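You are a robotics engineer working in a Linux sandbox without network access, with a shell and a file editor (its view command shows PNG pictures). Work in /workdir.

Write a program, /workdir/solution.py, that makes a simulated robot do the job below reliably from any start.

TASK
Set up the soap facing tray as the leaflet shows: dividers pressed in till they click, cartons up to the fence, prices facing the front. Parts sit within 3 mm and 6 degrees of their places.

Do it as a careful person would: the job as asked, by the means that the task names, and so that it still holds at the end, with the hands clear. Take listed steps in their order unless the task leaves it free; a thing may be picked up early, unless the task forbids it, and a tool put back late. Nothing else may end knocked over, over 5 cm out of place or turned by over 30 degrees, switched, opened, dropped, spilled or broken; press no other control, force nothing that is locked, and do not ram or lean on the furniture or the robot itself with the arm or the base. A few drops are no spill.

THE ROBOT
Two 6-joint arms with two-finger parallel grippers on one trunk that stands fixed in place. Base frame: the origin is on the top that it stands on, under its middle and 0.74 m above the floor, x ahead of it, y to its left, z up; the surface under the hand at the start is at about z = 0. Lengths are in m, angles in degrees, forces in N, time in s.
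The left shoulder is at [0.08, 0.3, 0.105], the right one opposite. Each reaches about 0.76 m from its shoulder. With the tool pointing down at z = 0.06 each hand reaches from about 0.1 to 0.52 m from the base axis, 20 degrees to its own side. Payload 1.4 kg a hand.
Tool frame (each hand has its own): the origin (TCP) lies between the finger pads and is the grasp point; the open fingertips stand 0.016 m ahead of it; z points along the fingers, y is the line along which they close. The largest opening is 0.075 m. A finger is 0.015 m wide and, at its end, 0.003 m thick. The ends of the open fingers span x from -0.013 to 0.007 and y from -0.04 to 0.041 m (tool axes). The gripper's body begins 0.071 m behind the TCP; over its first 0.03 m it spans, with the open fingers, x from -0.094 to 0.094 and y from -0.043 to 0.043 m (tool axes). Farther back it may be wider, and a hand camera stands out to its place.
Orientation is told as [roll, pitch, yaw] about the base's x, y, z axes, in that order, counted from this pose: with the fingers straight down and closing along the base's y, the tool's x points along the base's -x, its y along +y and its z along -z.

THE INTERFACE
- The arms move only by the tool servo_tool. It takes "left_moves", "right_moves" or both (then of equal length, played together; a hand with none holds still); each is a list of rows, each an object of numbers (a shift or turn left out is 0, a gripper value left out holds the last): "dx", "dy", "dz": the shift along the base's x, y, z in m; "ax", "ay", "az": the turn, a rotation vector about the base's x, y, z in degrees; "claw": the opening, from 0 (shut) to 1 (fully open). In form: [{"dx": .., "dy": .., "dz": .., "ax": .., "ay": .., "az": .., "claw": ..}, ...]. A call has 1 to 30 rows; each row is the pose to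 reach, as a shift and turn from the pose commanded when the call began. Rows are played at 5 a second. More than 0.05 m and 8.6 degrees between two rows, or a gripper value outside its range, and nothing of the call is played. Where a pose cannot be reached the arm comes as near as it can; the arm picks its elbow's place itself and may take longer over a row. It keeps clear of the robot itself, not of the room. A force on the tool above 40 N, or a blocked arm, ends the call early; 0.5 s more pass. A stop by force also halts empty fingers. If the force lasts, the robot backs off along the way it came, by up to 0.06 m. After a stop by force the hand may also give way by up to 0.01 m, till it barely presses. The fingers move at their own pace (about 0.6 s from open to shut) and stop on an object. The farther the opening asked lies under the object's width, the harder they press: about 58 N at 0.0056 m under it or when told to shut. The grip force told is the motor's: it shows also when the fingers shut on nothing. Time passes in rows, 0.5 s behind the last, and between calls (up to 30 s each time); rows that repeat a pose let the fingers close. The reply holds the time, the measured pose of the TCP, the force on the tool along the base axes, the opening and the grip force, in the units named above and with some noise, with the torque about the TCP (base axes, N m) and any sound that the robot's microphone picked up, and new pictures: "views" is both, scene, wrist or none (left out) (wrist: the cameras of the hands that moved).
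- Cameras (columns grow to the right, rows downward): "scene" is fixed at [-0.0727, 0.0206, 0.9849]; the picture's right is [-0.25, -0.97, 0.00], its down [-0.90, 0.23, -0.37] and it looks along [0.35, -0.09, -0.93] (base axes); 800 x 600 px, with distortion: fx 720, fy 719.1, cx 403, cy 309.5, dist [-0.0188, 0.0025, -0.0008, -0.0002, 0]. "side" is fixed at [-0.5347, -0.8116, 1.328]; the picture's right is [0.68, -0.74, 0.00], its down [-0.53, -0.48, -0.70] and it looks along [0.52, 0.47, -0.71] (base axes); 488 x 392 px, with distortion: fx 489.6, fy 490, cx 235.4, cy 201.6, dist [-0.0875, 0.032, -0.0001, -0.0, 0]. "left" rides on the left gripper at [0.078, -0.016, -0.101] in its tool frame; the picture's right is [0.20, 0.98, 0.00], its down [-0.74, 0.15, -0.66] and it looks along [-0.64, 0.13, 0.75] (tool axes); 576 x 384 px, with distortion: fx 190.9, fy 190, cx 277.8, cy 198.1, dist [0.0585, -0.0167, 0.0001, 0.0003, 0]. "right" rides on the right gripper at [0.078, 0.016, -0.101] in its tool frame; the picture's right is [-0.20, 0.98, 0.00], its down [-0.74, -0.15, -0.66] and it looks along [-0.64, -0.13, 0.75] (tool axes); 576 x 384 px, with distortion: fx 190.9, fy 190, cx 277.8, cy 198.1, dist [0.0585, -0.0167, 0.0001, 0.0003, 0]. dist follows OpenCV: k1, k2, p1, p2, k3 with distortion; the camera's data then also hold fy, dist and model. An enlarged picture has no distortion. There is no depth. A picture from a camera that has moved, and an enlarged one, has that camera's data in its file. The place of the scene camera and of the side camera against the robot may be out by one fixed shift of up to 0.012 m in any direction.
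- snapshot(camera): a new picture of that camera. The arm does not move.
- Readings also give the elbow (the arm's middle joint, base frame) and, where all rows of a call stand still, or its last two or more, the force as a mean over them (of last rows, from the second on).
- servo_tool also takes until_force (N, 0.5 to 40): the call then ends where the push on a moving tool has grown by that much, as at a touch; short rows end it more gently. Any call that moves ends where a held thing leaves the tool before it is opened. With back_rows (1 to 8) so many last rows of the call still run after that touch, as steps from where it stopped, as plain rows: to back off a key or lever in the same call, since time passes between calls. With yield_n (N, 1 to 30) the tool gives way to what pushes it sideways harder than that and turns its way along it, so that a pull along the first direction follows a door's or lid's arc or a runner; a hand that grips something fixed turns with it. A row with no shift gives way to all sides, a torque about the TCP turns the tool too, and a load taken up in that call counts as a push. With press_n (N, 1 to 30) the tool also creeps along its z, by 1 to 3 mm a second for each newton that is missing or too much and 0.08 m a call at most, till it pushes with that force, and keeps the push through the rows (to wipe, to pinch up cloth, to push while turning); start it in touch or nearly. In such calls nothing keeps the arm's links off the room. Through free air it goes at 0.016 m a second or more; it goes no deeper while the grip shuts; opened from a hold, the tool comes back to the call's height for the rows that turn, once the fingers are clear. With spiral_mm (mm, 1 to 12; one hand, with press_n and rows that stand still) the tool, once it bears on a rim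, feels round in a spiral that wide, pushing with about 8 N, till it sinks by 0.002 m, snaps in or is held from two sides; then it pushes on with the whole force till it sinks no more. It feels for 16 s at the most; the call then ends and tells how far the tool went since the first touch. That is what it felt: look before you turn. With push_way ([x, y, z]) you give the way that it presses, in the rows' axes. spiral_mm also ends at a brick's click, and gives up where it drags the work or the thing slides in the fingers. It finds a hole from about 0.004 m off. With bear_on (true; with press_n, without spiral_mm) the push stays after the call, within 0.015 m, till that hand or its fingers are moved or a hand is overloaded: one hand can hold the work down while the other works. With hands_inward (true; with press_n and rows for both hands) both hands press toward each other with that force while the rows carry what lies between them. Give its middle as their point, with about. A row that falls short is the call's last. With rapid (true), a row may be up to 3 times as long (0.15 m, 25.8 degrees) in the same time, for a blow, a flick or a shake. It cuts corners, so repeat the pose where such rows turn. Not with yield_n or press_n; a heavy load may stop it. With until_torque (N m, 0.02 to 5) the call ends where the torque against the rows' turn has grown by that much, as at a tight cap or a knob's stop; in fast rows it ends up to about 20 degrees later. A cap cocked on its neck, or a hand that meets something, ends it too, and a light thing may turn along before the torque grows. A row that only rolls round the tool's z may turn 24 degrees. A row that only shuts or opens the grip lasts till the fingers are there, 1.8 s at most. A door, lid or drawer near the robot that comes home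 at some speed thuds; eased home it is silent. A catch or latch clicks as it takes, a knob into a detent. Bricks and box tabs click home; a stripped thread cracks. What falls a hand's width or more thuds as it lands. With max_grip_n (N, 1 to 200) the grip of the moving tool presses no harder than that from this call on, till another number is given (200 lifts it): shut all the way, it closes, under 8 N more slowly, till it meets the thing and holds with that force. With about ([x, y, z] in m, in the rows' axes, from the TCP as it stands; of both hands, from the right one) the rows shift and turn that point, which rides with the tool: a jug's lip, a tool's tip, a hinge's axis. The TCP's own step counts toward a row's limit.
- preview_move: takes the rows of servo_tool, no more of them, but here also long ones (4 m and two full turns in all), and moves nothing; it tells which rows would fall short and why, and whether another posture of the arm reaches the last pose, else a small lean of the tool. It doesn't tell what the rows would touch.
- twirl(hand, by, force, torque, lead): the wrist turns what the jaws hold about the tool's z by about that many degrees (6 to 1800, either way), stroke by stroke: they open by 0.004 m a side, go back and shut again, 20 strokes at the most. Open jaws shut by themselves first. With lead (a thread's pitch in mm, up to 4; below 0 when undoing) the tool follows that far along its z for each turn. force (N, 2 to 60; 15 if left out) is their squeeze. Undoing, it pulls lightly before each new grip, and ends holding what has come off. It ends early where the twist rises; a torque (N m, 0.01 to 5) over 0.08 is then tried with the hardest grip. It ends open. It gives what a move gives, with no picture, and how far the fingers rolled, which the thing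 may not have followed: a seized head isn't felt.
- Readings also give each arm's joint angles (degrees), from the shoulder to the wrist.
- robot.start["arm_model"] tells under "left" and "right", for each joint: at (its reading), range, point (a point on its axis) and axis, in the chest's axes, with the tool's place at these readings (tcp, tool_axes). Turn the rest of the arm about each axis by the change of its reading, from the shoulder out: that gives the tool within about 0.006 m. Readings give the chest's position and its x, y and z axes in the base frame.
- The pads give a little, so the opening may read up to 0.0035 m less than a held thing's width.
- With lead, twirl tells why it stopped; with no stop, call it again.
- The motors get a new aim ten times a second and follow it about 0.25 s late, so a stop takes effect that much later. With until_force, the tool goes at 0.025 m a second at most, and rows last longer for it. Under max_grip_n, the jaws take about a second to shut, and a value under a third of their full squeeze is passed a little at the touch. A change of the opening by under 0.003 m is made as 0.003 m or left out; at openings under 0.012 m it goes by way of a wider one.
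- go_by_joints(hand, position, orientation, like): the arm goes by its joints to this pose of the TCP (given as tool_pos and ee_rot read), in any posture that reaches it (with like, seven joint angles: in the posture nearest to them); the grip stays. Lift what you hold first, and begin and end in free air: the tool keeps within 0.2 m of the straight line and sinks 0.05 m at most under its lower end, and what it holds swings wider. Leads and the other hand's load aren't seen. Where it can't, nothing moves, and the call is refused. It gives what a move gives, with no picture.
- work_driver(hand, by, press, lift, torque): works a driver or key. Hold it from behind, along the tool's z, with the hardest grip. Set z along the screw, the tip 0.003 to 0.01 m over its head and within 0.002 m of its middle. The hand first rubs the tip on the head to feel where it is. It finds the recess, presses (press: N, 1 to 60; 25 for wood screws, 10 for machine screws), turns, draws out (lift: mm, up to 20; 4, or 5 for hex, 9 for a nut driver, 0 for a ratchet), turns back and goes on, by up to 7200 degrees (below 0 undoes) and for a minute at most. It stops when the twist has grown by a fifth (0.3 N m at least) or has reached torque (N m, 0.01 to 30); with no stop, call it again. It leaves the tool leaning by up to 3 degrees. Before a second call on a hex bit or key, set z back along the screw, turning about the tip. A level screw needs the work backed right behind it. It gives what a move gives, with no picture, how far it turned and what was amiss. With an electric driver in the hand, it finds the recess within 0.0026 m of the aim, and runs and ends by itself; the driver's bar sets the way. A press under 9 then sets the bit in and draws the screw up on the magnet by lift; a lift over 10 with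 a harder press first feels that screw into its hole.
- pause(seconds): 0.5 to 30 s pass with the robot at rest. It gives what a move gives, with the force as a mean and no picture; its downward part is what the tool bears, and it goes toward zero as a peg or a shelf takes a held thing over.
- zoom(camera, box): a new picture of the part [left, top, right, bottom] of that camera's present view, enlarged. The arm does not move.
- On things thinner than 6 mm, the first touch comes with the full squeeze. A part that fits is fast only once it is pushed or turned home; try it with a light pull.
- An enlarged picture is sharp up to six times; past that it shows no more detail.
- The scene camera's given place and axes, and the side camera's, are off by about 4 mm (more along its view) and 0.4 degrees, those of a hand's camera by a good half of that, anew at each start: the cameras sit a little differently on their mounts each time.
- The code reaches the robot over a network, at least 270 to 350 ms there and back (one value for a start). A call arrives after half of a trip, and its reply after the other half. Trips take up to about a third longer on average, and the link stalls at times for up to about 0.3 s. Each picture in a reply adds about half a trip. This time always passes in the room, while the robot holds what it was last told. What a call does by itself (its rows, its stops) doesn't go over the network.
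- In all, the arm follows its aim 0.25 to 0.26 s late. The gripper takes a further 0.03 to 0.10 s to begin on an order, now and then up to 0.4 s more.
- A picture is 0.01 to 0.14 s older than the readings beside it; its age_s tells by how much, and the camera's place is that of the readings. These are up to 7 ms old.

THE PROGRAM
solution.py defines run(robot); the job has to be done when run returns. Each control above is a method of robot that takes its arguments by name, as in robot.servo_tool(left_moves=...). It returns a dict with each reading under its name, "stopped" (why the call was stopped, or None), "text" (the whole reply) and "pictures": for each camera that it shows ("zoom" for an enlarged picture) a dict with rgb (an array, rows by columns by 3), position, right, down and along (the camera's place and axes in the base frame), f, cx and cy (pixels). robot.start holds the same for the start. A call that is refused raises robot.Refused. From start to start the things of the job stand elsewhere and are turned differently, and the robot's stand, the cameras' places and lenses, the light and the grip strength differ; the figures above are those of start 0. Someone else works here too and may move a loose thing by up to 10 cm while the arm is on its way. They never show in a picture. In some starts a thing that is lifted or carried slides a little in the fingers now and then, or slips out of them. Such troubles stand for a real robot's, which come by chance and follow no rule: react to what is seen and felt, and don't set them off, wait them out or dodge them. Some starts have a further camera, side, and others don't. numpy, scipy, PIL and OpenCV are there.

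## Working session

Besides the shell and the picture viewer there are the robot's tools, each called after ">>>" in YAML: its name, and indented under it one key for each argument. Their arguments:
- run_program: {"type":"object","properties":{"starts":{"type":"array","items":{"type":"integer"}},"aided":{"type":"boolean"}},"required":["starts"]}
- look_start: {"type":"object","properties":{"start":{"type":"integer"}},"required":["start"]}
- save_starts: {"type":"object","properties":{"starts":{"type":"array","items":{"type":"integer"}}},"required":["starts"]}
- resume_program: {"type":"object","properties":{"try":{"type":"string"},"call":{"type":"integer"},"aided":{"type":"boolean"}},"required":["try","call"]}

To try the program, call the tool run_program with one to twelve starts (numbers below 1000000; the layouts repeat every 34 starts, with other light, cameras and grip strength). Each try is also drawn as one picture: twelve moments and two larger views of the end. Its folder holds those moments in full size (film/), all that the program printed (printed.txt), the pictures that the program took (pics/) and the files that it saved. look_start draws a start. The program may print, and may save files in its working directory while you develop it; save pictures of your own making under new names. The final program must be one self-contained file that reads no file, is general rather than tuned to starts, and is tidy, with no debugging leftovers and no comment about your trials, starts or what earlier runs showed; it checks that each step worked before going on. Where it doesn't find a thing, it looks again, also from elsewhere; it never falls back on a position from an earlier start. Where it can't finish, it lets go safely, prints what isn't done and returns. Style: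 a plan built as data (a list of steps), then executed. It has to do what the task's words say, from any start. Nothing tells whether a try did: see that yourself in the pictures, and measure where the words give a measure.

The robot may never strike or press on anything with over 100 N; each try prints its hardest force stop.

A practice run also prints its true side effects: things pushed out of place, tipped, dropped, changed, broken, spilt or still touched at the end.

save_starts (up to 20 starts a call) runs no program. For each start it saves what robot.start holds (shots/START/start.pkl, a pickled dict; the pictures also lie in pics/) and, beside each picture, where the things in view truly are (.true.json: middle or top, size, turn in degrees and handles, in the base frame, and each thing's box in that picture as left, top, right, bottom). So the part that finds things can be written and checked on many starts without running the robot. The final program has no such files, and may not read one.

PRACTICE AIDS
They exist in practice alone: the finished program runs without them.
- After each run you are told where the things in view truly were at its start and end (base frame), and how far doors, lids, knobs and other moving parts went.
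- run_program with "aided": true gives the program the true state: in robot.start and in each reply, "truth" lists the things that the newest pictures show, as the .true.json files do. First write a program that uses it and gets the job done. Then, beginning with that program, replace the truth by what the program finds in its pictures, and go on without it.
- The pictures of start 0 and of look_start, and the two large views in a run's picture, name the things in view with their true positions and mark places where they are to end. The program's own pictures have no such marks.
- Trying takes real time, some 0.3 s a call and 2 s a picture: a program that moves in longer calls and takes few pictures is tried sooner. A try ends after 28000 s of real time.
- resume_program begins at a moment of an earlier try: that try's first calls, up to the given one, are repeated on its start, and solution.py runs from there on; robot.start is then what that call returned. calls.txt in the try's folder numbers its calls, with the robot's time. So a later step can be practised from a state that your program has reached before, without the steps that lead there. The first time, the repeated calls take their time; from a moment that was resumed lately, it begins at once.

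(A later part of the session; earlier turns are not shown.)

```bash
cd /workdir && ./build.sh && wc -l solution.py src/*.py && cat build.sh && ls dev runs | head -150
```

```text
  2916 solution.py
   163 src/a_geom.py
   113 src/b_models.py
   368 src/c_fit.py
    94 src/d_kin.py
   263 src/e_find.py
   325 src/f_world.py
   254 src/g_arm.py
   147 src/h_room.py
   349 src/i_plan.py
    11 src/j_job0.py
   293 src/k_rig.py
   328 src/l_skill.py
   145 src/m_job.py
  5769 total
#!/bin/bash
cd /workdir; cat src/*.py dev/head.py $@ > solution.py; python -m py_compile solution.py
dev:
base0.py
cad.py
cad2.py
cad3.py
cad_all.py
cad_finger.py
cad_tray.py
colstat.py
e0.py
e1.py
e2.py
e3.py
e4.py
e5.py
e6.py
e7.py
ed.py
exp.py
fake.py
head.py
judge.py
lg.py
lib.py
lib0.py
mont.py
ortho.py
plot.py
sum.sh
t1.py
t_bias.py
t_cover.py
t_cover2.py
t_crop.py
t_ctl.py
t_dbg.py
t_find.py
t_first.py
t_label.py
t_leaf.py
t_lean.py
t_look.py
t_looks.py
t_looks2.py
t_maps.py
t_mount.py
t_plan.py
t_print.py
t_route.py
t_seat2.py
t_seated.py
t_self.py
t_shape.py
t_shape2.py
t_slid.py
t_slip.py
t_stiff.py
t_survey.py
t_tones.py
t_true.py
t_why.py
truth.py
worlds.py

runs:
003_start0
004_start0
005_start10
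005_start11
005_start4
005_start7
006_start0
007_start4
008_start3
009_start3
010_start0
010_start1
010_start2
011_start10
011_start13
011_start15
011_start25
011_start3
011_start33
011_start4
011_start5
011_start6
011_start7
011_start8
012_start0
013_start0
013_start10
013_start2
013_start8
014_start0
014_start8
015_start0
015_start8
016_start7
016_start8
017_start1
017_start3
018_start5
018_start7
019_start7
020_start0
021_start1
021_start2
022_start2
022_start9
023_start3
023_start4
024_start13
024_start21
025_start13
025_start24
026_start30
026_start6
027_start41
027_start45
027_start53
027_start61
028_start44
028_start46
028_start48
028_start49
028_start50
028_start51
028_start52
028_start54
```

>>> run_program:
  starts: [46,50,56,57,59,60,62,63,65,66,67,35]
  aided: true

```text
start 46: the program crashed; ended at 101 s after 41 calls; force stops 0; side effects: none; picture: runs/029_start46/film.png
truly, at the start (base frame, m): facing tray base middle [0.386, 0.009, 0.016], turned -94.0 degrees; pull sled middle [0.544, 0.38, 0.027], turned 81.0 degrees; pull sled middle [0.445, 0.285, 0.027], turned -112.0 degrees; pull sled middle [0.425, 0.195, 0.027], turned -89.0 degrees; front fence middle [0.509, 0.01, 0.023], turned -95.0 degrees; pink price ticket middle [0.205, -0.247, 0.005], turned -7.0 degrees; pink soap carton middle [0.289, -0.218, 0.036], turned -116.0 degrees; pink soap carton middle [0.495, -0.224, 0.036], turned -92.0 degrees; green price ticket middle [0.281, -0.153, 0.005], turned -115.0 degrees; green soap carton middle [0.411, -0.345, 0.036], turned -96.0 degrees; green soap carton middle [0.404, -0.21, 0.036], turned -93.0 degrees; yellow price ticket middle [0.174, -0.081, 0.005], turned -169.0 degrees; yellow soap carton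 middle [0.29, -0.344, 0.036], turned -74.0 degrees; yellow soap carton middle [0.579, -0.272, 0.036], turned -87.0 degrees; lane divider middle [0.215, 0.271, 0.033], turned -90.0 degrees; lane divider middle [0.215, 0.231, 0.033], turned -90.0 degrees
truly, at the end (base frame, m): facing tray base middle [0.386, 0.009, 0.016], turned -94.0 degrees; pull sled middle [0.544, 0.38, 0.027], turned 81.0 degrees; pull sled middle [0.445, 0.285, 0.027], turned -112.0 degrees; pull sled middle [0.425, 0.195, 0.027], turned -89.0 degrees; front fence middle [0.509, 0.01, 0.023], turned -95.0 degrees; pink price ticket middle [0.205, -0.247, 0.005], turned -7.0 degrees; pink soap carton middle [0.289, -0.218, 0.036], turned -116.0 degrees; pink soap carton middle [0.495, -0.224, 0.036], turned -92.0 degrees; green price ticket middle [0.281, -0.153, 0.005], turned -115.0 degrees; green soap carton middle [0.411, -0.345, 0.036], turned -96.0 degrees; green soap carton middle [0.404, -0.21, 0.036], turned -93.0 degrees; yellow price ticket middle [0.174, -0.081, 0.005], turned -169.0 degrees; yellow soap carton middle [0.29, -0.344, 0.036], turned -74.0 degrees; yellow soap carton middle [0.579, -0.272, 0.036], turned -87.0 degrees; lane divider middle [0.215, 0.271, 0.033], turned -90.0 degrees; lane divider middle [0.215, 0.231, 0.033], turned -90.0 degrees
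Traceback (most recent call last):
  File "solution.py", line 2848, in run
    job.work_through(PLAN)
    ~~~~~~~~~~~~~~~~^^^^^^
  File "solution.py", line 2822, in work_through
    self.go(self.route(step))
    ~~~~~~~^^^^^^^^^^^^^^^^^^
  File "solution.py", line 2690, in go
    self.take(legs[0])
    ~~~~~~~~~^^^^^^^^^
  File "solution.py", line 2492, in take
    arm.trim(moved(tool, Z * (leg.depth + 0.004)), PINCH, np.tile((1, 1, 0.3), (len(PINCH), 1)), 0.0012)
    ~~~~~~~~^^^^^^^^^^^^^^^^^^^^^^^^^^^^^^^^^^^^^^^^^^^^^^^^^^^^^^^^^^^^^^^^^^^^^^^^^^^^^^^^^^^^^^^^^^^^
  File "solution.py", line 1540, in trim
    miss, A = self.misses(T, keys, weights, drop)
              ~~~~~~~~~~~^^^^^^^^^^^^^^^^^^^^^^^^
TypeError: 'int' object is not callable

start 50: the program crashed; ended at 95 s after 35 calls; force stops 0; side effects: none; picture: runs/029_start50/film.png
truly, at the start (base frame, m): facing tray base middle [0.365, 0.083, 0.016], turned -88.0 degrees; pull sled middle [0.449, 0.42, 0.027], turned 96.0 degrees; pull sled middle [0.168, 0.34, 0.027], turned 15.0 degrees; pull sled middle [0.438, 0.299, 0.027], turned -108.0 degrees; front fence middle [0.485, 0.052, 0.023], turned -99.0 degrees; pink price ticket middle [0.195, 0.15, 0.005], turned 15.0 degrees; pink soap carton middle [0.318, -0.11, 0.036], turned -93.0 degrees; pink soap carton middle [0.433, -0.09, 0.036], turned -87.0 degrees; green price ticket middle [0.194, -0.152, 0.005], turned 98.0 degrees; green soap carton middle [0.342, -0.237, 0.036], turned -72.0 degrees; green soap carton middle [0.382, -0.15, 0.036], turned -96.0 degrees; yellow price ticket middle [0.161, 0.014, 0.005], turned 20.0 degrees; yellow soap carton middle [0.249, -0.183, 0.036], turned -95.0 degrees;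 yellow soap carton middle [0.533, -0.126, 0.036], turned -126.0 degrees; lane divider middle [0.287, 0.416, 0.033], turned -93.0 degrees; lane divider middle [0.285, 0.376, 0.033], turned -93.0 degrees
truly, at the end (base frame, m): facing tray base middle [0.365, 0.083, 0.016], turned -88.0 degrees; pull sled middle [0.449, 0.42, 0.027], turned 96.0 degrees; pull sled middle [0.168, 0.34, 0.027], turned 15.0 degrees; pull sled middle [0.438, 0.299, 0.027], turned -108.0 degrees; front fence middle [0.485, 0.052, 0.023], turned -99.0 degrees; pink price ticket middle [0.195, 0.15, 0.005], turned 15.0 degrees; pink soap carton middle [0.318, -0.11, 0.036], turned -93.0 degrees; pink soap carton middle [0.433, -0.09, 0.036], turned -87.0 degrees; green price ticket middle [0.194, -0.152, 0.005], turned 98.0 degrees; green soap carton middle [0.342, -0.237, 0.036], turned -72.0 degrees; green soap carton middle [0.382, -0.15, 0.036], turned -96.0 degrees; yellow price ticket middle [0.161, 0.014, 0.005], turned 20.0 degrees; yellow soap carton middle [0.249, -0.183, 0.036], turned -95.0 degrees; yellow soap carton middle [0.533, -0.126, 0.036], turned -126.0 degrees; lane divider middle [0.287, 0.416, 0.033], turned -93.0 degrees; lane divider middle [0.285, 0.376, 0.033], turned -93.0 degrees
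Traceback (most recent call last):
  File "solution.py", line 2848, in run
    job.work_through(PLAN)
    ~~~~~~~~~~~~~~~~^^^^^^
  File "solution.py", line 2822, in work_through
    self.go(self.route(step))
    ~~~~~~~^^^^^^^^^^^^^^^^^^
  File "solution.py", line 2690, in go
    self.take(legs[0])
    ~~~~~~~~~^^^^^^^^^
  File "solution.py", line 2492, in take
    arm.trim(moved(tool, Z * (leg.depth + 0.004)), PINCH, np.tile((1, 1, 0.3), (len(PINCH), 1)), 0.0012)
    ~~~~~~~~^^^^^^^^^^^^^^^^^^^^^^^^^^^^^^^^^^^^^^^^^^^^^^^^^^^^^^^^^^^^^^^^^^^^^^^^^^^^^^^^^^^^^^^^^^^^
  File "solution.py", line 1540, in trim
    miss, A = self.misses(T, keys, weights, drop)
              ~~~~~~~~~~~^^^^^^^^^^^^^^^^^^^^^^^^
TypeError: 'int' object is not callable

start 56: the program crashed; ended at 100 s after 39 calls; force stops 0; side effects: none; picture: runs/029_start56/film.png
truly, at the start (base frame, m): facing tray base middle [0.383, 0.085, 0.016], turned -95.0 degrees; pull sled middle [0.422, 0.461, 0.027], turned -88.0 degrees; pull sled middle [0.452, 0.37, 0.027], turned -106.0 degrees; pull sled middle [0.403, 0.288, 0.027], turned -97.0 degrees; front fence middle [0.497, 0.114, 0.023], turned -90.0 degrees; pink price ticket middle [0.2, 0.19, 0.005], turned -121.0 degrees; pink soap carton middle [0.299, -0.099, 0.036], turned -83.0 degrees; pink soap carton middle [0.506, -0.11, 0.036], turned -76.0 degrees; green price ticket middle [0.193, -0.061, 0.005], turned 143.0 degrees; green soap carton middle [0.408, -0.234, 0.036], turned -106.0 degrees; green soap carton middle [0.393, -0.111, 0.036], turned -133.0 degrees; yellow price ticket middle [0.187, 0.106, 0.005], turned -101.0 degrees; yellow soap carton middle [0.178, -0.203, 0.036], turned -108.0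 degrees; yellow soap carton middle [0.488, -0.239, 0.036], turned -104.0 degrees; lane divider middle [0.242, 0.4, 0.033], turned -109.0 degrees; lane divider middle [0.229, 0.362, 0.033], turned -109.0 degrees
truly, at the end (base frame, m): facing tray base middle [0.383, 0.085, 0.016], turned -95.0 degrees; pull sled middle [0.422, 0.461, 0.027], turned -88.0 degrees; pull sled middle [0.452, 0.37, 0.027], turned -106.0 degrees; pull sled middle [0.403, 0.288, 0.027], turned -97.0 degrees; front fence middle [0.497, 0.114, 0.023], turned -90.0 degrees; pink price ticket middle [0.2, 0.19, 0.005], turned -121.0 degrees; pink soap carton middle [0.299, -0.099, 0.036], turned -83.0 degrees; pink soap carton middle [0.506, -0.11, 0.036], turned -76.0 degrees; green price ticket middle [0.193, -0.061, 0.005], turned 143.0 degrees; green soap carton middle [0.408, -0.234, 0.036], turned -106.0 degrees; green soap carton middle [0.393, -0.111, 0.036], turned -133.0 degrees; yellow price ticket middle [0.187, 0.106, 0.005], turned -101.0 degrees; yellow soap carton middle [0.178, -0.203, 0.036], turned -108.0 degrees; yellow soap carton middle [0.488, -0.239, 0.036], turned -104.0 degrees; lane divider middle [0.242, 0.4, 0.033], turned -109.0 degrees; lane divider middle [0.229, 0.362, 0.033], turned -109.0 degrees
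Traceback (most recent call last):
  File "solution.py", line 2848, in run
    job.work_through(PLAN)
    ~~~~~~~~~~~~~~~~^^^^^^
  File "solution.py", line 2822, in work_through
    self.go(self.route(step))
    ~~~~~~~^^^^^^^^^^^^^^^^^^
  File "solution.py", line 2690, in go
    self.take(legs[0])
    ~~~~~~~~~^^^^^^^^^
  File "solution.py", line 2492, in take
    arm.trim(moved(tool, Z * (leg.depth + 0.004)), PINCH, np.tile((1, 1, 0.3), (len(PINCH), 1)), 0.0012)
    ~~~~~~~~^^^^^^^^^^^^^^^^^^^^^^^^^^^^^^^^^^^^^^^^^^^^^^^^^^^^^^^^^^^^^^^^^^^^^^^^^^^^^^^^^^^^^^^^^^^^
  File "solution.py", line 1540, in trim
    miss, A = self.misses(T, keys, weights, drop)
              ~~~~~~~~~~~^^^^^^^^^^^^^^^^^^^^^^^^
TypeError: 'int' object is not callable

start 57: the program crashed; ended at 98 s after 37 calls; force stops 0; side effects: none; picture: runs/029_start57/film.png
truly, at the start (base frame, m): facing tray base middle [0.366, 0.092, 0.016], turned -90.0 degrees; pull sled middle [0.484, 0.45, 0.027], turned 91.0 degrees; pull sled middle [0.42, 0.36, 0.027], turned -80.0 degrees; pull sled middle [0.444, 0.266, 0.027], turned -93.0 degrees; front fence middle [0.504, 0.104, 0.023], turned -85.0 degrees; pink price ticket middle [0.181, 0.162, 0.005], turned 78.0 degrees; pink soap carton middle [0.287, -0.091, 0.036], turned -103.0 degrees; pink soap carton middle [0.528, -0.126, 0.036], turned -175.0 degrees; green price ticket middle [0.309, -0.301, 0.005], turned -88.0 degrees; green soap carton middle [0.39, -0.182, 0.036], turned -10.0 degrees; green soap carton middle [0.349, -0.098, 0.036], turned -100.0 degrees; yellow price ticket middle [0.21, 0.23, 0.005], turned -82.0 degrees; yellow soap carton middle [0.251, -0.169, 0.036], turned -57.0 degrees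; yellow soap carton middle [0.599, -0.182, 0.036], turned -102.0 degrees; lane divider middle [0.262, 0.42, 0.033], turned -96.0 degrees; lane divider middle [0.258, 0.38, 0.033], turned -96.0 degrees
truly, at the end (base frame, m): facing tray base middle [0.366, 0.092, 0.016], turned -90.0 degrees; pull sled middle [0.484, 0.45, 0.027], turned 91.0 degrees; pull sled middle [0.42, 0.36, 0.027], turned -80.0 degrees; pull sled middle [0.444, 0.266, 0.027], turned -93.0 degrees; front fence middle [0.504, 0.104, 0.023], turned -85.0 degrees; pink price ticket middle [0.181, 0.162, 0.005], turned 78.0 degrees; pink soap carton middle [0.287, -0.091, 0.036], turned -103.0 degrees; pink soap carton middle [0.528, -0.126, 0.036], turned -175.0 degrees; green price ticket middle [0.309, -0.301, 0.005], turned -88.0 degrees; green soap carton middle [0.39, -0.182, 0.036], turned -10.0 degrees; green soap carton middle [0.349, -0.098, 0.036], turned -100.0 degrees; yellow price ticket middle [0.21, 0.23, 0.005], turned -82.0 degrees; yellow soap carton middle [0.251, -0.169, 0.036], turned -57.0 degrees; yellow soap carton middle [0.599, -0.182, 0.036], turned -102.0 degrees; lane divider middle [0.262, 0.42, 0.033], turned -96.0 degrees; lane divider middle [0.258, 0.38, 0.033], turned -96.0 degrees
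Traceback (most recent call last):
  File "solution.py", line 2848, in run
    job.work_through(PLAN)
    ~~~~~~~~~~~~~~~~^^^^^^
  File "solution.py", line 2822, in work_through
    self.go(self.route(step))
    ~~~~~~~^^^^^^^^^^^^^^^^^^
  File "solution.py", line 2690, in go
    self.take(legs[0])
    ~~~~~~~~~^^^^^^^^^
  File "solution.py", line 2492, in take
    arm.trim(moved(tool, Z * (leg.depth + 0.004)), PINCH, np.tile((1, 1, 0.3), (len(PINCH), 1)), 0.0012)
    ~~~~~~~~^^^^^^^^^^^^^^^^^^^^^^^^^^^^^^^^^^^^^^^^^^^^^^^^^^^^^^^^^^^^^^^^^^^^^^^^^^^^^^^^^^^^^^^^^^^^
  File "solution.py", line 1540, in trim
    miss, A = self.misses(T, keys, weights, drop)
              ~~~~~~~~~~~^^^^^^^^^^^^^^^^^^^^^^^^
TypeError: 'int' object is not callable

start 59: the program crashed; ended at 95 s after 36 calls; force stops 0; side effects: none; picture: runs/029_start59/film.png
truly, at the start (base frame, m): facing tray base middle [0.387, -0.031, 0.016], turned -94.0 degrees; pull sled middle [0.585, 0.366, 0.027], turned 122.0 degrees; pull sled middle [0.47, 0.259, 0.027], turned -67.0 degrees; pull sled middle [0.454, 0.157, 0.027], turned -105.0 degrees; front fence middle [0.504, -0.032, 0.023], turned -92.0 degrees; pink price ticket middle [0.272, -0.053, 0.006], turned -78.0 degrees; pink soap carton middle [0.265, -0.232, 0.036], turned 140.0 degrees; pink soap carton middle [0.472, -0.213, 0.036], turned -89.0 degrees; green price ticket middle [0.531, -0.262, 0.005], turned -14.0 degrees; green soap carton middle [0.379, -0.29, 0.036], turned -84.0 degrees; green soap carton middle [0.362, -0.208, 0.036], turned -77.0 degrees; yellow price ticket middle [0.211, 0.256, 0.005], turned -138.0 degrees; yellow soap carton middle [0.218, -0.319, 0.036], turned -78.0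 degrees; yellow soap carton middle [0.453, -0.292, 0.036], turned 26.0 degrees; lane divider middle [0.312, 0.275, 0.033], turned -96.0 degrees; lane divider middle [0.308, 0.235, 0.033], turned -96.0 degrees
truly, at the end (base frame, m): facing tray base middle [0.387, -0.031, 0.016], turned -94.0 degrees; pull sled middle [0.585, 0.366, 0.027], turned 122.0 degrees; pull sled middle [0.47, 0.259, 0.027], turned -67.0 degrees; pull sled middle [0.454, 0.157, 0.027], turned -105.0 degrees; front fence middle [0.504, -0.032, 0.023], turned -92.0 degrees; pink price ticket middle [0.272, -0.053, 0.006], turned -78.0 degrees; pink soap carton middle [0.265, -0.232, 0.036], turned 140.0 degrees; pink soap carton middle [0.472, -0.213, 0.036], turned -89.0 degrees; green price ticket middle [0.531, -0.262, 0.005], turned -14.0 degrees; green soap carton middle [0.379, -0.29, 0.036], turned -84.0 degrees; green soap carton middle [0.362, -0.208, 0.036], turned -77.0 degrees; yellow price ticket middle [0.211, 0.256, 0.005], turned -138.0 degrees; yellow soap carton middle [0.218, -0.319, 0.036], turned -78.0 degrees; yellow soap carton middle [0.453, -0.292, 0.036], turned 26.0 degrees; lane divider middle [0.312, 0.275, 0.033], turned -96.0 degrees; lane divider middle [0.308, 0.235, 0.033], turned -96.0 degrees
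Traceback (most recent call last):
  File "solution.py", line 2848, in run
    job.work_through(PLAN)
    ~~~~~~~~~~~~~~~~^^^^^^
  File "solution.py", line 2822, in work_through
    self.go(self.route(step))
    ~~~~~~~^^^^^^^^^^^^^^^^^^
  File "solution.py", line 2690, in go
    self.take(legs[0])
    ~~~~~~~~~^^^^^^^^^
  File "solution.py", line 2492, in take
    arm.trim(moved(tool, Z * (leg.depth + 0.004)), PINCH, np.tile((1, 1, 0.3), (len(PINCH), 1)), 0.0012)
    ~~~~~~~~^^^^^^^^^^^^^^^^^^^^^^^^^^^^^^^^^^^^^^^^^^^^^^^^^^^^^^^^^^^^^^^^^^^^^^^^^^^^^^^^^^^^^^^^^^^^
  File "solution.py", line 1540, in trim
    miss, A = self.misses(T, keys, weights, drop)
              ~~~~~~~~~~~^^^^^^^^^^^^^^^^^^^^^^^^
TypeError: 'int' object is not callable

start 60: the program crashed; ended at 104 s after 42 calls; force stops 0; side effects: none; picture: runs/029_start60/film.png
truly, at the start (base frame, m): facing tray base middle [0.369, -0.035, 0.016], turned -85.0 degrees; pull sled middle [0.572, 0.377, 0.027], turned -96.0 degrees; pull sled middle [0.466, 0.284, 0.027], turned 73.0 degrees; pull sled middle [0.464, 0.191, 0.027], turned -95.0 degrees; front fence middle [0.502, 0.005, 0.023], turned -82.0 degrees; pink price ticket middle [0.203, -0.154, 0.005], turned -142.0 degrees; pink soap carton middle [0.296, -0.228, 0.036], turned -96.0 degrees; pink soap carton middle [0.544, -0.214, 0.036], turned -125.0 degrees; green price ticket middle [0.184, 0.039, 0.005], turned -68.0 degrees; green soap carton middle [0.366, -0.345, 0.036], turned -78.0 degrees; green soap carton middle [0.441, -0.213, 0.036], turned -74.0 degrees; yellow price ticket middle [0.19, -0.218, 0.005], turned -82.0 degrees; yellow soap carton middle [0.266, -0.308, 0.036], turned -100.0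 degrees; yellow soap carton middle [0.488, -0.355, 0.036], turned -159.0 degrees; lane divider middle [0.292, 0.328, 0.033], turned -87.0 degrees; lane divider middle [0.293, 0.288, 0.033], turned -87.0 degrees
truly, at the end (base frame, m): facing tray base middle [0.369, -0.035, 0.016], turned -85.0 degrees; pull sled middle [0.572, 0.377, 0.027], turned -96.0 degrees; pull sled middle [0.466, 0.284, 0.027], turned 73.0 degrees; pull sled middle [0.464, 0.191, 0.027], turned -95.0 degrees; front fence middle [0.502, 0.005, 0.023], turned -82.0 degrees; pink price ticket middle [0.203, -0.154, 0.005], turned -142.0 degrees; pink soap carton middle [0.296, -0.228, 0.036], turned -96.0 degrees; pink soap carton middle [0.544, -0.214, 0.036], turned -125.0 degrees; green price ticket middle [0.184, 0.039, 0.005], turned -68.0 degrees; green soap carton middle [0.366, -0.345, 0.036], turned -78.0 degrees; green soap carton middle [0.441, -0.213, 0.036], turned -74.0 degrees; yellow price ticket middle [0.19, -0.218, 0.005], turned -82.0 degrees; yellow soap carton middle [0.266, -0.308, 0.036], turned -100.0 degrees; yellow soap carton middle [0.488, -0.355, 0.036], turned -159.0 degrees; lane divider middle [0.292, 0.328, 0.033], turned -87.0 degrees; lane divider middle [0.293, 0.288, 0.033], turned -87.0 degrees
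Traceback (most recent call last):
  File "solution.py", line 2848, in run
    job.work_through(PLAN)
    ~~~~~~~~~~~~~~~~^^^^^^
  File "solution.py", line 2822, in work_through
    self.go(self.route(step))
    ~~~~~~~^^^^^^^^^^^^^^^^^^
  File "solution.py", line 2690, in go
    self.take(legs[0])
    ~~~~~~~~~^^^^^^^^^
  File "solution.py", line 2492, in take
    arm.trim(moved(tool, Z * (leg.depth + 0.004)), PINCH, np.tile((1, 1, 0.3), (len(PINCH), 1)), 0.0012)
    ~~~~~~~~^^^^^^^^^^^^^^^^^^^^^^^^^^^^^^^^^^^^^^^^^^^^^^^^^^^^^^^^^^^^^^^^^^^^^^^^^^^^^^^^^^^^^^^^^^^^
  File "solution.py", line 1540, in trim
    miss, A = self.misses(T, keys, weights, drop)
              ~~~~~~~~~~~^^^^^^^^^^^^^^^^^^^^^^^^
TypeError: 'int' object is not callable

start 62: the program crashed; ended at 101 s after 37 calls; force stops 0; side effects: none; picture: runs/029_start62/film.png
truly, at the start (base frame, m): facing tray base middle [0.369, 0.078, 0.016], turned -90.0 degrees; pull sled middle [0.57, 0.427, 0.027], turned -90.0 degrees; pull sled middle [0.432, 0.406, 0.027], turned -96.0 degrees; pull sled middle [0.41, 0.283, 0.027], turned -92.0 degrees; front fence middle [0.497, 0.102, 0.023], turned -87.0 degrees; pink price ticket middle [0.201, 0.041, 0.005], turned -14.0 degrees; pink soap carton middle [0.266, -0.131, 0.036], turned -87.0 degrees; pink soap carton middle [0.465, -0.128, 0.036], turned 6.0 degrees; green price ticket middle [0.161, -0.123, 0.005], turned 109.0 degrees; green soap carton middle [0.349, -0.205, 0.036], turned -121.0 degrees; green soap carton middle [0.341, -0.1, 0.036], turned -84.0 degrees; yellow price ticket middle [0.218, -0.061, 0.005], turned 115.0 degrees; yellow soap carton middle [0.272, -0.243, 0.036], turned -118.0 degrees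; yellow soap carton middle [0.496, -0.2, 0.036], turned -98.0 degrees; lane divider middle [0.255, 0.361, 0.033], turned -91.0 degrees; lane divider middle [0.255, 0.321, 0.033], turned -91.0 degrees
truly, at the end (base frame, m): facing tray base middle [0.369, 0.078, 0.016], turned -90.0 degrees; pull sled middle [0.57, 0.427, 0.027], turned -90.0 degrees; pull sled middle [0.432, 0.406, 0.027], turned -96.0 degrees; pull sled middle [0.41, 0.283, 0.027], turned -92.0 degrees; front fence middle [0.497, 0.102, 0.023], turned -87.0 degrees; pink price ticket middle [0.201, 0.041, 0.005], turned -14.0 degrees; pink soap carton middle [0.266, -0.131, 0.036], turned -87.0 degrees; pink soap carton middle [0.465, -0.128, 0.036], turned 6.0 degrees; green price ticket middle [0.161, -0.123, 0.005], turned 109.0 degrees; green soap carton middle [0.349, -0.205, 0.036], turned -121.0 degrees; green soap carton middle [0.341, -0.1, 0.036], turned -84.0 degrees; yellow price ticket middle [0.218, -0.061, 0.005], turned 115.0 degrees; yellow soap carton middle [0.272, -0.243, 0.036], turned -118.0 degrees; yellow soap carton middle [0.496, -0.2, 0.036], turned -98.0 degrees; lane divider middle [0.255, 0.361, 0.033], turned -91.0 degrees; lane divider middle [0.255, 0.321, 0.033], turned -91.0 degrees
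Traceback (most recent call last):
  File "solution.py", line 2848, in run
    job.work_through(PLAN)
    ~~~~~~~~~~~~~~~~^^^^^^
  File "solution.py", line 2822, in work_through
    self.go(self.route(step))
    ~~~~~~~^^^^^^^^^^^^^^^^^^
  File "solution.py", line 2690, in go
    self.take(legs[0])
    ~~~~~~~~~^^^^^^^^^
  File "solution.py", line 2492, in take
    arm.trim(moved(tool, Z * (leg.depth + 0.004)), PINCH, np.tile((1, 1, 0.3), (len(PINCH), 1)), 0.0012)
    ~~~~~~~~^^^^^^^^^^^^^^^^^^^^^^^^^^^^^^^^^^^^^^^^^^^^^^^^^^^^^^^^^^^^^^^^^^^^^^^^^^^^^^^^^^^^^^^^^^^^
  File "solution.py", line 1540, in trim
    miss, A = self.misses(T, keys, weights, drop)
              ~~~~~~~~~~~^^^^^^^^^^^^^^^^^^^^^^^^
TypeError: 'int' object is not callable

start 63: the program crashed; ended at 107 s after 41 calls; force stops 0; side effects: none; picture: runs/029_start63/film.png
truly, at the start (base frame, m): facing tray base middle [0.386, 0.006, 0.016], turned -85.0 degrees; pull sled middle [0.553, 0.359, 0.027], turned 100.0 degrees; pull sled middle [0.433, 0.267, 0.027], turned -100.0 degrees; pull sled middle [0.462, 0.195, 0.027], turned -92.0 degrees; front fence middle [0.505, -0.01, 0.023], turned -90.0 degrees; pink price ticket middle [0.288, 0.105, 0.005], turned 94.0 degrees; pink soap carton middle [0.192, -0.17, 0.036], turned -112.0 degrees; pink soap carton middle [0.528, -0.199, 0.036], turned -55.0 degrees; green price ticket middle [0.195, 0.158, 0.005], turned -98.0 degrees; green soap carton middle [0.261, -0.217, 0.036], turned -57.0 degrees; green soap carton middle [0.374, -0.247, 0.036], turned -118.0 degrees; yellow price ticket middle [0.388, 0.345, 0.005], turned -88.0 degrees; yellow soap carton middle [0.269, -0.346, 0.036], turned -98.0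 degrees; yellow soap carton middle [0.432, -0.18, 0.036], turned -86.0 degrees; lane divider middle [0.29, 0.327, 0.033], turned -87.0 degrees; lane divider middle [0.292, 0.288, 0.033], turned -87.0 degrees
truly, at the end (base frame, m): facing tray base middle [0.386, 0.006, 0.016], turned -85.0 degrees; pull sled middle [0.553, 0.359, 0.027], turned 100.0 degrees; pull sled middle [0.433, 0.267, 0.027], turned -100.0 degrees; pull sled middle [0.462, 0.195, 0.027], turned -92.0 degrees; front fence middle [0.505, -0.01, 0.023], turned -90.0 degrees; pink price ticket middle [0.288, 0.105, 0.005], turned 94.0 degrees; pink soap carton middle [0.192, -0.17, 0.036], turned -112.0 degrees; pink soap carton middle [0.528, -0.199, 0.036], turned -55.0 degrees; green price ticket middle [0.195, 0.158, 0.005], turned -98.0 degrees; green soap carton middle [0.261, -0.217, 0.036], turned -57.0 degrees; green soap carton middle [0.374, -0.247, 0.036], turned -118.0 degrees; yellow price ticket middle [0.388, 0.345, 0.005], turned -88.0 degrees; yellow soap carton middle [0.269, -0.346, 0.036], turned -98.0 degrees; yellow soap carton middle [0.432, -0.18, 0.036], turned -86.0 degrees; lane divider middle [0.29, 0.327, 0.033], turned -87.0 degrees; lane divider middle [0.292, 0.288, 0.033], turned -87.0 degrees
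Traceback (most recent call last):
  File "solution.py", line 2848, in run
    job.work_through(PLAN)
    ~~~~~~~~~~~~~~~~^^^^^^
  File "solution.py", line 2822, in work_through
    self.go(self.route(step))
    ~~~~~~~^^^^^^^^^^^^^^^^^^
  File "solution.py", line 2690, in go
    self.take(legs[0])
    ~~~~~~~~~^^^^^^^^^
  File "solution.py", line 2492, in take
    arm.trim(moved(tool, Z * (leg.depth + 0.004)), PINCH, np.tile((1, 1, 0.3), (len(PINCH), 1)), 0.0012)
    ~~~~~~~~^^^^^^^^^^^^^^^^^^^^^^^^^^^^^^^^^^^^^^^^^^^^^^^^^^^^^^^^^^^^^^^^^^^^^^^^^^^^^^^^^^^^^^^^^^^^
  File "solution.py", line 1540, in trim
    miss, A = self.misses(T, keys, weights, drop)
              ~~~~~~~~~~~^^^^^^^^^^^^^^^^^^^^^^^^
TypeError: 'int' object is not callable

start 65: the program crashed; ended at 105 s after 39 calls; force stops 0; side effects: none; picture: runs/029_start65/film.png
truly, at the start (base frame, m): facing tray base middle [0.375, -0.032, 0.016], turned -94.0 degrees; pull sled middle [0.506, 0.362, 0.027], turned 94.0 degrees; pull sled middle [0.462, 0.28, 0.027], turned -80.0 degrees; pull sled middle [0.44, 0.181, 0.027], turned 96.0 degrees; front fence middle [0.5, -0.014, 0.023], turned -99.0 degrees; pink price ticket middle [0.196, -0.152, 0.005], turned 164.0 degrees; pink soap carton middle [0.27, -0.21, 0.036], turned -78.0 degrees; pink soap carton middle [0.522, -0.214, 0.036], turned -11.0 degrees; green price ticket middle [0.159, 0.171, 0.005], turned 53.0 degrees; green soap carton middle [0.409, -0.292, 0.036], turned -85.0 degrees; green soap carton middle [0.348, -0.213, 0.036], turned -92.0 degrees; yellow price ticket middle [0.179, -0.222, 0.005], turned -92.0 degrees; yellow soap carton middle [0.3, -0.289, 0.036], turned 141.0 degrees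; yellow soap carton middle [0.484, -0.276, 0.036], turned -86.0 degrees; lane divider middle [0.29, 0.293, 0.033], turned -96.0 degrees; lane divider middle [0.286, 0.253, 0.033], turned -96.0 degrees
truly, at the end (base frame, m): facing tray base middle [0.375, -0.032, 0.016], turned -94.0 degrees; pull sled middle [0.506, 0.362, 0.027], turned 94.0 degrees; pull sled middle [0.462, 0.28, 0.027], turned -80.0 degrees; pull sled middle [0.44, 0.181, 0.027], turned 96.0 degrees; front fence middle [0.5, -0.014, 0.023], turned -99.0 degrees; pink price ticket middle [0.196, -0.152, 0.005], turned 164.0 degrees; pink soap carton middle [0.27, -0.21, 0.036], turned -78.0 degrees; pink soap carton middle [0.522, -0.214, 0.036], turned -11.0 degrees; green price ticket middle [0.159, 0.171, 0.005], turned 53.0 degrees; green soap carton middle [0.409, -0.292, 0.036], turned -85.0 degrees; green soap carton middle [0.348, -0.213, 0.036], turned -92.0 degrees; yellow price ticket middle [0.179, -0.222, 0.005], turned -92.0 degrees; yellow soap carton middle [0.3, -0.289, 0.036], turned 141.0 degrees; yellow soap carton middle [0.484, -0.276, 0.036], turned -86.0 degrees; lane divider middle [0.29, 0.293, 0.033], turned -96.0 degrees; lane divider middle [0.286, 0.253, 0.033], turned -96.0 degrees
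Traceback (most recent call last):
  File "solution.py", line 2848, in run
    job.work_through(PLAN)
    ~~~~~~~~~~~~~~~~^^^^^^
  File "solution.py", line 2822, in work_through
    self.go(self.route(step))
    ~~~~~~~^^^^^^^^^^^^^^^^^^
  File "solution.py", line 2690, in go
    self.take(legs[0])
    ~~~~~~~~~^^^^^^^^^
  File "solution.py", line 2492, in take
    arm.trim(moved(tool, Z * (leg.depth + 0.004)), PINCH, np.tile((1, 1, 0.3), (len(PINCH), 1)), 0.0012)
    ~~~~~~~~^^^^^^^^^^^^^^^^^^^^^^^^^^^^^^^^^^^^^^^^^^^^^^^^^^^^^^^^^^^^^^^^^^^^^^^^^^^^^^^^^^^^^^^^^^^^
  File "solution.py", line 1540, in trim
    miss, A = self.misses(T, keys, weights, drop)
              ~~~~~~~~~~~^^^^^^^^^^^^^^^^^^^^^^^^
TypeError: 'int' object is not callable

start 66: the program crashed; ended at 98 s after 35 calls; force stops 0; side effects: none; picture: runs/029_start66/film.png
truly, at the start (base frame, m): facing tray base middle [0.389, 0.128, 0.016], turned -89.0 degrees; pull sled middle [0.523, 0.456, 0.027], turned 80.0 degrees; pull sled middle [0.436, 0.352, 0.027], turned -95.0 degrees; pull sled middle [0.116, 0.173, 0.027], turned 176.0 degrees; front fence middle [0.507, 0.07, 0.023], turned -91.0 degrees; pink price ticket middle [0.24, -0.175, 0.005], turned -103.0 degrees; pink soap carton middle [0.282, -0.102, 0.036], turned 137.0 degrees; pink soap carton middle [0.459, -0.133, 0.036], turned 25.0 degrees; green price ticket middle [0.153, -0.037, 0.005], turned 37.0 degrees; green soap carton middle [0.394, -0.226, 0.036], turned -67.0 degrees; green soap carton middle [0.389, -0.153, 0.036], turned -64.0 degrees; yellow price ticket middle [0.519, 0.232, 0.005], turned -134.0 degrees; yellow soap carton middle [0.29, -0.216, 0.036], turned -13.0 degrees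; yellow soap carton middle [0.594, -0.18, 0.036], turned -118.0 degrees; lane divider middle [0.239, 0.423, 0.033], turned -68.0 degrees; lane divider middle [0.253, 0.386, 0.033], turned -68.0 degrees
truly, at the end (base frame, m): facing tray base middle [0.389, 0.128, 0.016], turned -89.0 degrees; pull sled middle [0.523, 0.456, 0.027], turned 80.0 degrees; pull sled middle [0.436, 0.352, 0.027], turned -95.0 degrees; pull sled middle [0.116, 0.173, 0.027], turned 176.0 degrees; front fence middle [0.507, 0.07, 0.023], turned -91.0 degrees; pink price ticket middle [0.24, -0.175, 0.005], turned -103.0 degrees; pink soap carton middle [0.282, -0.102, 0.036], turned 137.0 degrees; pink soap carton middle [0.459, -0.133, 0.036], turned 25.0 degrees; green price ticket middle [0.153, -0.037, 0.005], turned 37.0 degrees; green soap carton middle [0.394, -0.226, 0.036], turned -67.0 degrees; green soap carton middle [0.389, -0.153, 0.036], turned -64.0 degrees; yellow price ticket middle [0.519, 0.232, 0.005], turned -134.0 degrees; yellow soap carton middle [0.29, -0.216, 0.036], turned -13.0 degrees; yellow soap carton middle [0.594, -0.18, 0.036], turned -118.0 degrees; lane divider middle [0.239, 0.423, 0.033], turned -68.0 degrees; lane divider middle [0.253, 0.386, 0.033], turned -68.0 degrees
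Traceback (most recent call last):
  File "solution.py", line 2848, in run
    job.work_through(PLAN)
    ~~~~~~~~~~~~~~~~^^^^^^
  File "solution.py", line 2822, in work_through
    self.go(self.route(step))
    ~~~~~~~^^^^^^^^^^^^^^^^^^
  File "solution.py", line 2690, in go
    self.take(legs[0])
    ~~~~~~~~~^^^^^^^^^
  File "solution.py", line 2492, in take
    arm.trim(moved(tool, Z * (leg.depth + 0.004)), PINCH, np.tile((1, 1, 0.3), (len(PINCH), 1)), 0.0012)
    ~~~~~~~~^^^^^^^^^^^^^^^^^^^^^^^^^^^^^^^^^^^^^^^^^^^^^^^^^^^^^^^^^^^^^^^^^^^^^^^^^^^^^^^^^^^^^^^^^^^^
  File "solution.py", line 1540, in trim
    miss, A = self.misses(T, keys, weights, drop)
              ~~~~~~~~~~~^^^^^^^^^^^^^^^^^^^^^^^^
TypeError: 'int' object is not callable

start 67: the program crashed; ended at 104 s after 40 calls; force stops 0; side effects: none; picture: runs/029_start67/film.png
truly, at the start (base frame, m): facing tray base middle [0.381, 0.11, 0.016], turned -88.0 degrees; pull sled middle [0.572, 0.461, 0.027], turned 80.0 degrees; pull sled middle [0.441, 0.365, 0.027], turned 61.0 degrees; pull sled middle [0.454, 0.28, 0.027], turned -90.0 degrees; front fence middle [0.502, 0.092, 0.023], turned -88.0 degrees; pink price ticket middle [0.207, -0.063, 0.005], turned 12.0 degrees; pink soap carton middle [0.277, -0.101, 0.036], turned -111.0 degrees; pink soap carton middle [0.484, -0.093, 0.036], turned -102.0 degrees; green price ticket middle [0.337, -0.283, 0.005], turned -103.0 degrees; green soap carton middle [0.343, -0.213, 0.036], turned -77.0 degrees; green soap carton middle [0.352, -0.11, 0.036], turned -134.0 degrees; yellow price ticket middle [0.186, 0.04, 0.005], turned -175.0 degrees; yellow soap carton middle [0.242, -0.176, 0.036], turned 176.0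 degrees; yellow soap carton middle [0.567, -0.138, 0.036], turned -89.0 degrees; lane divider middle [0.265, 0.444, 0.033], turned -96.0 degrees; lane divider middle [0.26, 0.404, 0.033], turned -96.0 degrees
truly, at the end (base frame, m): facing tray base middle [0.381, 0.11, 0.016], turned -88.0 degrees; pull sled middle [0.572, 0.461, 0.027], turned 80.0 degrees; pull sled middle [0.441, 0.365, 0.027], turned 61.0 degrees; pull sled middle [0.454, 0.28, 0.027], turned -90.0 degrees; front fence middle [0.502, 0.092, 0.023], turned -88.0 degrees; pink price ticket middle [0.207, -0.063, 0.005], turned 12.0 degrees; pink soap carton middle [0.277, -0.101, 0.036], turned -111.0 degrees; pink soap carton middle [0.484, -0.093, 0.036], turned -102.0 degrees; green price ticket middle [0.337, -0.283, 0.005], turned -103.0 degrees; green soap carton middle [0.343, -0.213, 0.036], turned -77.0 degrees; green soap carton middle [0.352, -0.11, 0.036], turned -134.0 degrees; yellow price ticket middle [0.186, 0.04, 0.005], turned -175.0 degrees; yellow soap carton middle [0.242, -0.176, 0.036], turned 176.0 degrees; yellow soap carton middle [0.567, -0.138, 0.036], turned -89.0 degrees; lane divider middle [0.265, 0.444, 0.033], turned -96.0 degrees; lane divider middle [0.26, 0.404, 0.033], turned -96.0 degrees
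Traceback (most recent call last):
  File "solution.py", line 2848, in run
    job.work_through(PLAN)
    ~~~~~~~~~~~~~~~~^^^^^^
  File "solution.py", line 2822, in work_through
    self.go(self.route(step))
    ~~~~~~~^^^^^^^^^^^^^^^^^^
  File "solution.py", line 2690, in go
    self.take(legs[0])
    ~~~~~~~~~^^^^^^^^^
  File "solution.py", line 2492, in take
    arm.trim(moved(tool, Z * (leg.depth + 0.004)), PINCH, np.tile((1, 1, 0.3), (len(PINCH), 1)), 0.0012)
    ~~~~~~~~^^^^^^^^^^^^^^^^^^^^^^^^^^^^^^^^^^^^^^^^^^^^^^^^^^^^^^^^^^^^^^^^^^^^^^^^^^^^^^^^^^^^^^^^^^^^
  File "solution.py", line 1540, in trim
    miss, A = self.misses(T, keys, weights, drop)
              ~~~~~~~~~~~^^^^^^^^^^^^^^^^^^^^^^^^
TypeError: 'int' object is not callable

start 35: the program crashed; ended at 103 s after 38 calls; force stops 0; side effects: none; picture: runs/029_start35/film.png
truly, at the start (base frame, m): facing tray base middle [0.389, -0.033, 0.016], turned -86.0 degrees; pull sled middle [0.462, 0.317, 0.027], turned -79.0 degrees; pull sled middle [0.471, 0.244, 0.027], turned 85.0 degrees; pull sled middle [0.454, 0.175, 0.027], turned -84.0 degrees; front fence middle [0.505, -0.01, 0.023], turned -90.0 degrees; pink price ticket middle [0.18, 0.151, 0.005], turned -171.0 degrees; pink soap carton middle [0.178, -0.087, 0.036], turned -82.0 degrees; pink soap carton middle [0.525, -0.24, 0.036], turned -116.0 degrees; green price ticket middle [0.186, -0.242, 0.005], turned -159.0 degrees; green soap carton middle [0.404, -0.328, 0.036], turned -65.0 degrees; green soap carton middle [0.27, -0.173, 0.036], turned -82.0 degrees; yellow price ticket middle [0.188, 0.094, 0.005], turned 87.0 degrees; yellow soap carton middle [0.398, -0.246, 0.036], turned -106.0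 degrees; yellow soap carton middle [0.526, -0.329, 0.036], turned -65.0 degrees; lane divider middle [0.238, 0.33, 0.033], turned -90.0 degrees; lane divider middle [0.239, 0.29, 0.033], turned -90.0 degrees
truly, at the end (base frame, m): facing tray base middle [0.389, -0.033, 0.016], turned -86.0 degrees; pull sled middle [0.462, 0.317, 0.027], turned -79.0 degrees; pull sled middle [0.471, 0.244, 0.027], turned 85.0 degrees; pull sled middle [0.454, 0.175, 0.027], turned -84.0 degrees; front fence middle [0.505, -0.01, 0.023], turned -90.0 degrees; pink price ticket middle [0.18, 0.151, 0.005], turned -171.0 degrees; pink soap carton middle [0.178, -0.087, 0.036], turned -82.0 degrees; pink soap carton middle [0.525, -0.24, 0.036], turned -116.0 degrees; green price ticket middle [0.186, -0.242, 0.005], turned -159.0 degrees; green soap carton middle [0.404, -0.328, 0.036], turned -65.0 degrees; green soap carton middle [0.27, -0.173, 0.036], turned -82.0 degrees; yellow price ticket middle [0.188, 0.094, 0.005], turned 87.0 degrees; yellow soap carton middle [0.398, -0.246, 0.036], turned -106.0 degrees; yellow soap carton middle [0.526, -0.329, 0.036], turned -65.0 degrees; lane divider middle [0.238, 0.33, 0.033], turned -90.0 degrees; lane divider middle [0.239, 0.29, 0.033], turned -90.0 degrees
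Traceback (most recent call last):
  File "solution.py", line 2848, in run
    job.work_through(PLAN)
    ~~~~~~~~~~~~~~~~^^^^^^
  File "solution.py", line 2822, in work_through
    self.go(self.route(step))
    ~~~~~~~^^^^^^^^^^^^^^^^^^
  File "solution.py", line 2690, in go
    self.take(legs[0])
    ~~~~~~~~~^^^^^^^^^
  File "solution.py", line 2492, in take
    arm.trim(moved(tool, Z * (leg.depth + 0.004)), PINCH, np.tile((1, 1, 0.3), (len(PINCH), 1)), 0.0012)
    ~~~~~~~~^^^^^^^^^^^^^^^^^^^^^^^^^^^^^^^^^^^^^^^^^^^^^^^^^^^^^^^^^^^^^^^^^^^^^^^^^^^^^^^^^^^^^^^^^^^^
  File "solution.py", line 1540, in trim
    miss, A = self.misses(T, keys, weights, drop)
              ~~~~~~~~~~~^^^^^^^^^^^^^^^^^^^^^^^^
TypeError: 'int' object is not callable
```

```bash
cd /workdir && grep -n "misses" src/*.py dev/head.py; python -m pyflakes --version; python -m pylint --version
```

```text
src/g_arm.py:90:        self.load, self.leg, self.shut, self.unsure, self.failures, self.misses = None, None, False, False, 0, 0
src/g_arm.py:198:    def misses(self, T, keys, weights, drop=False):
src/g_arm.py:214:            miss, A = self.misses(T, keys, weights, drop)
src/k_rig.py:190:        arm.misses = 0 if seen else arm.misses + 1
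src/k_rig.py:191:        if arm.misses >= 2:
python3.13: No module named pyflakes
python3.13: No module named pylint
```

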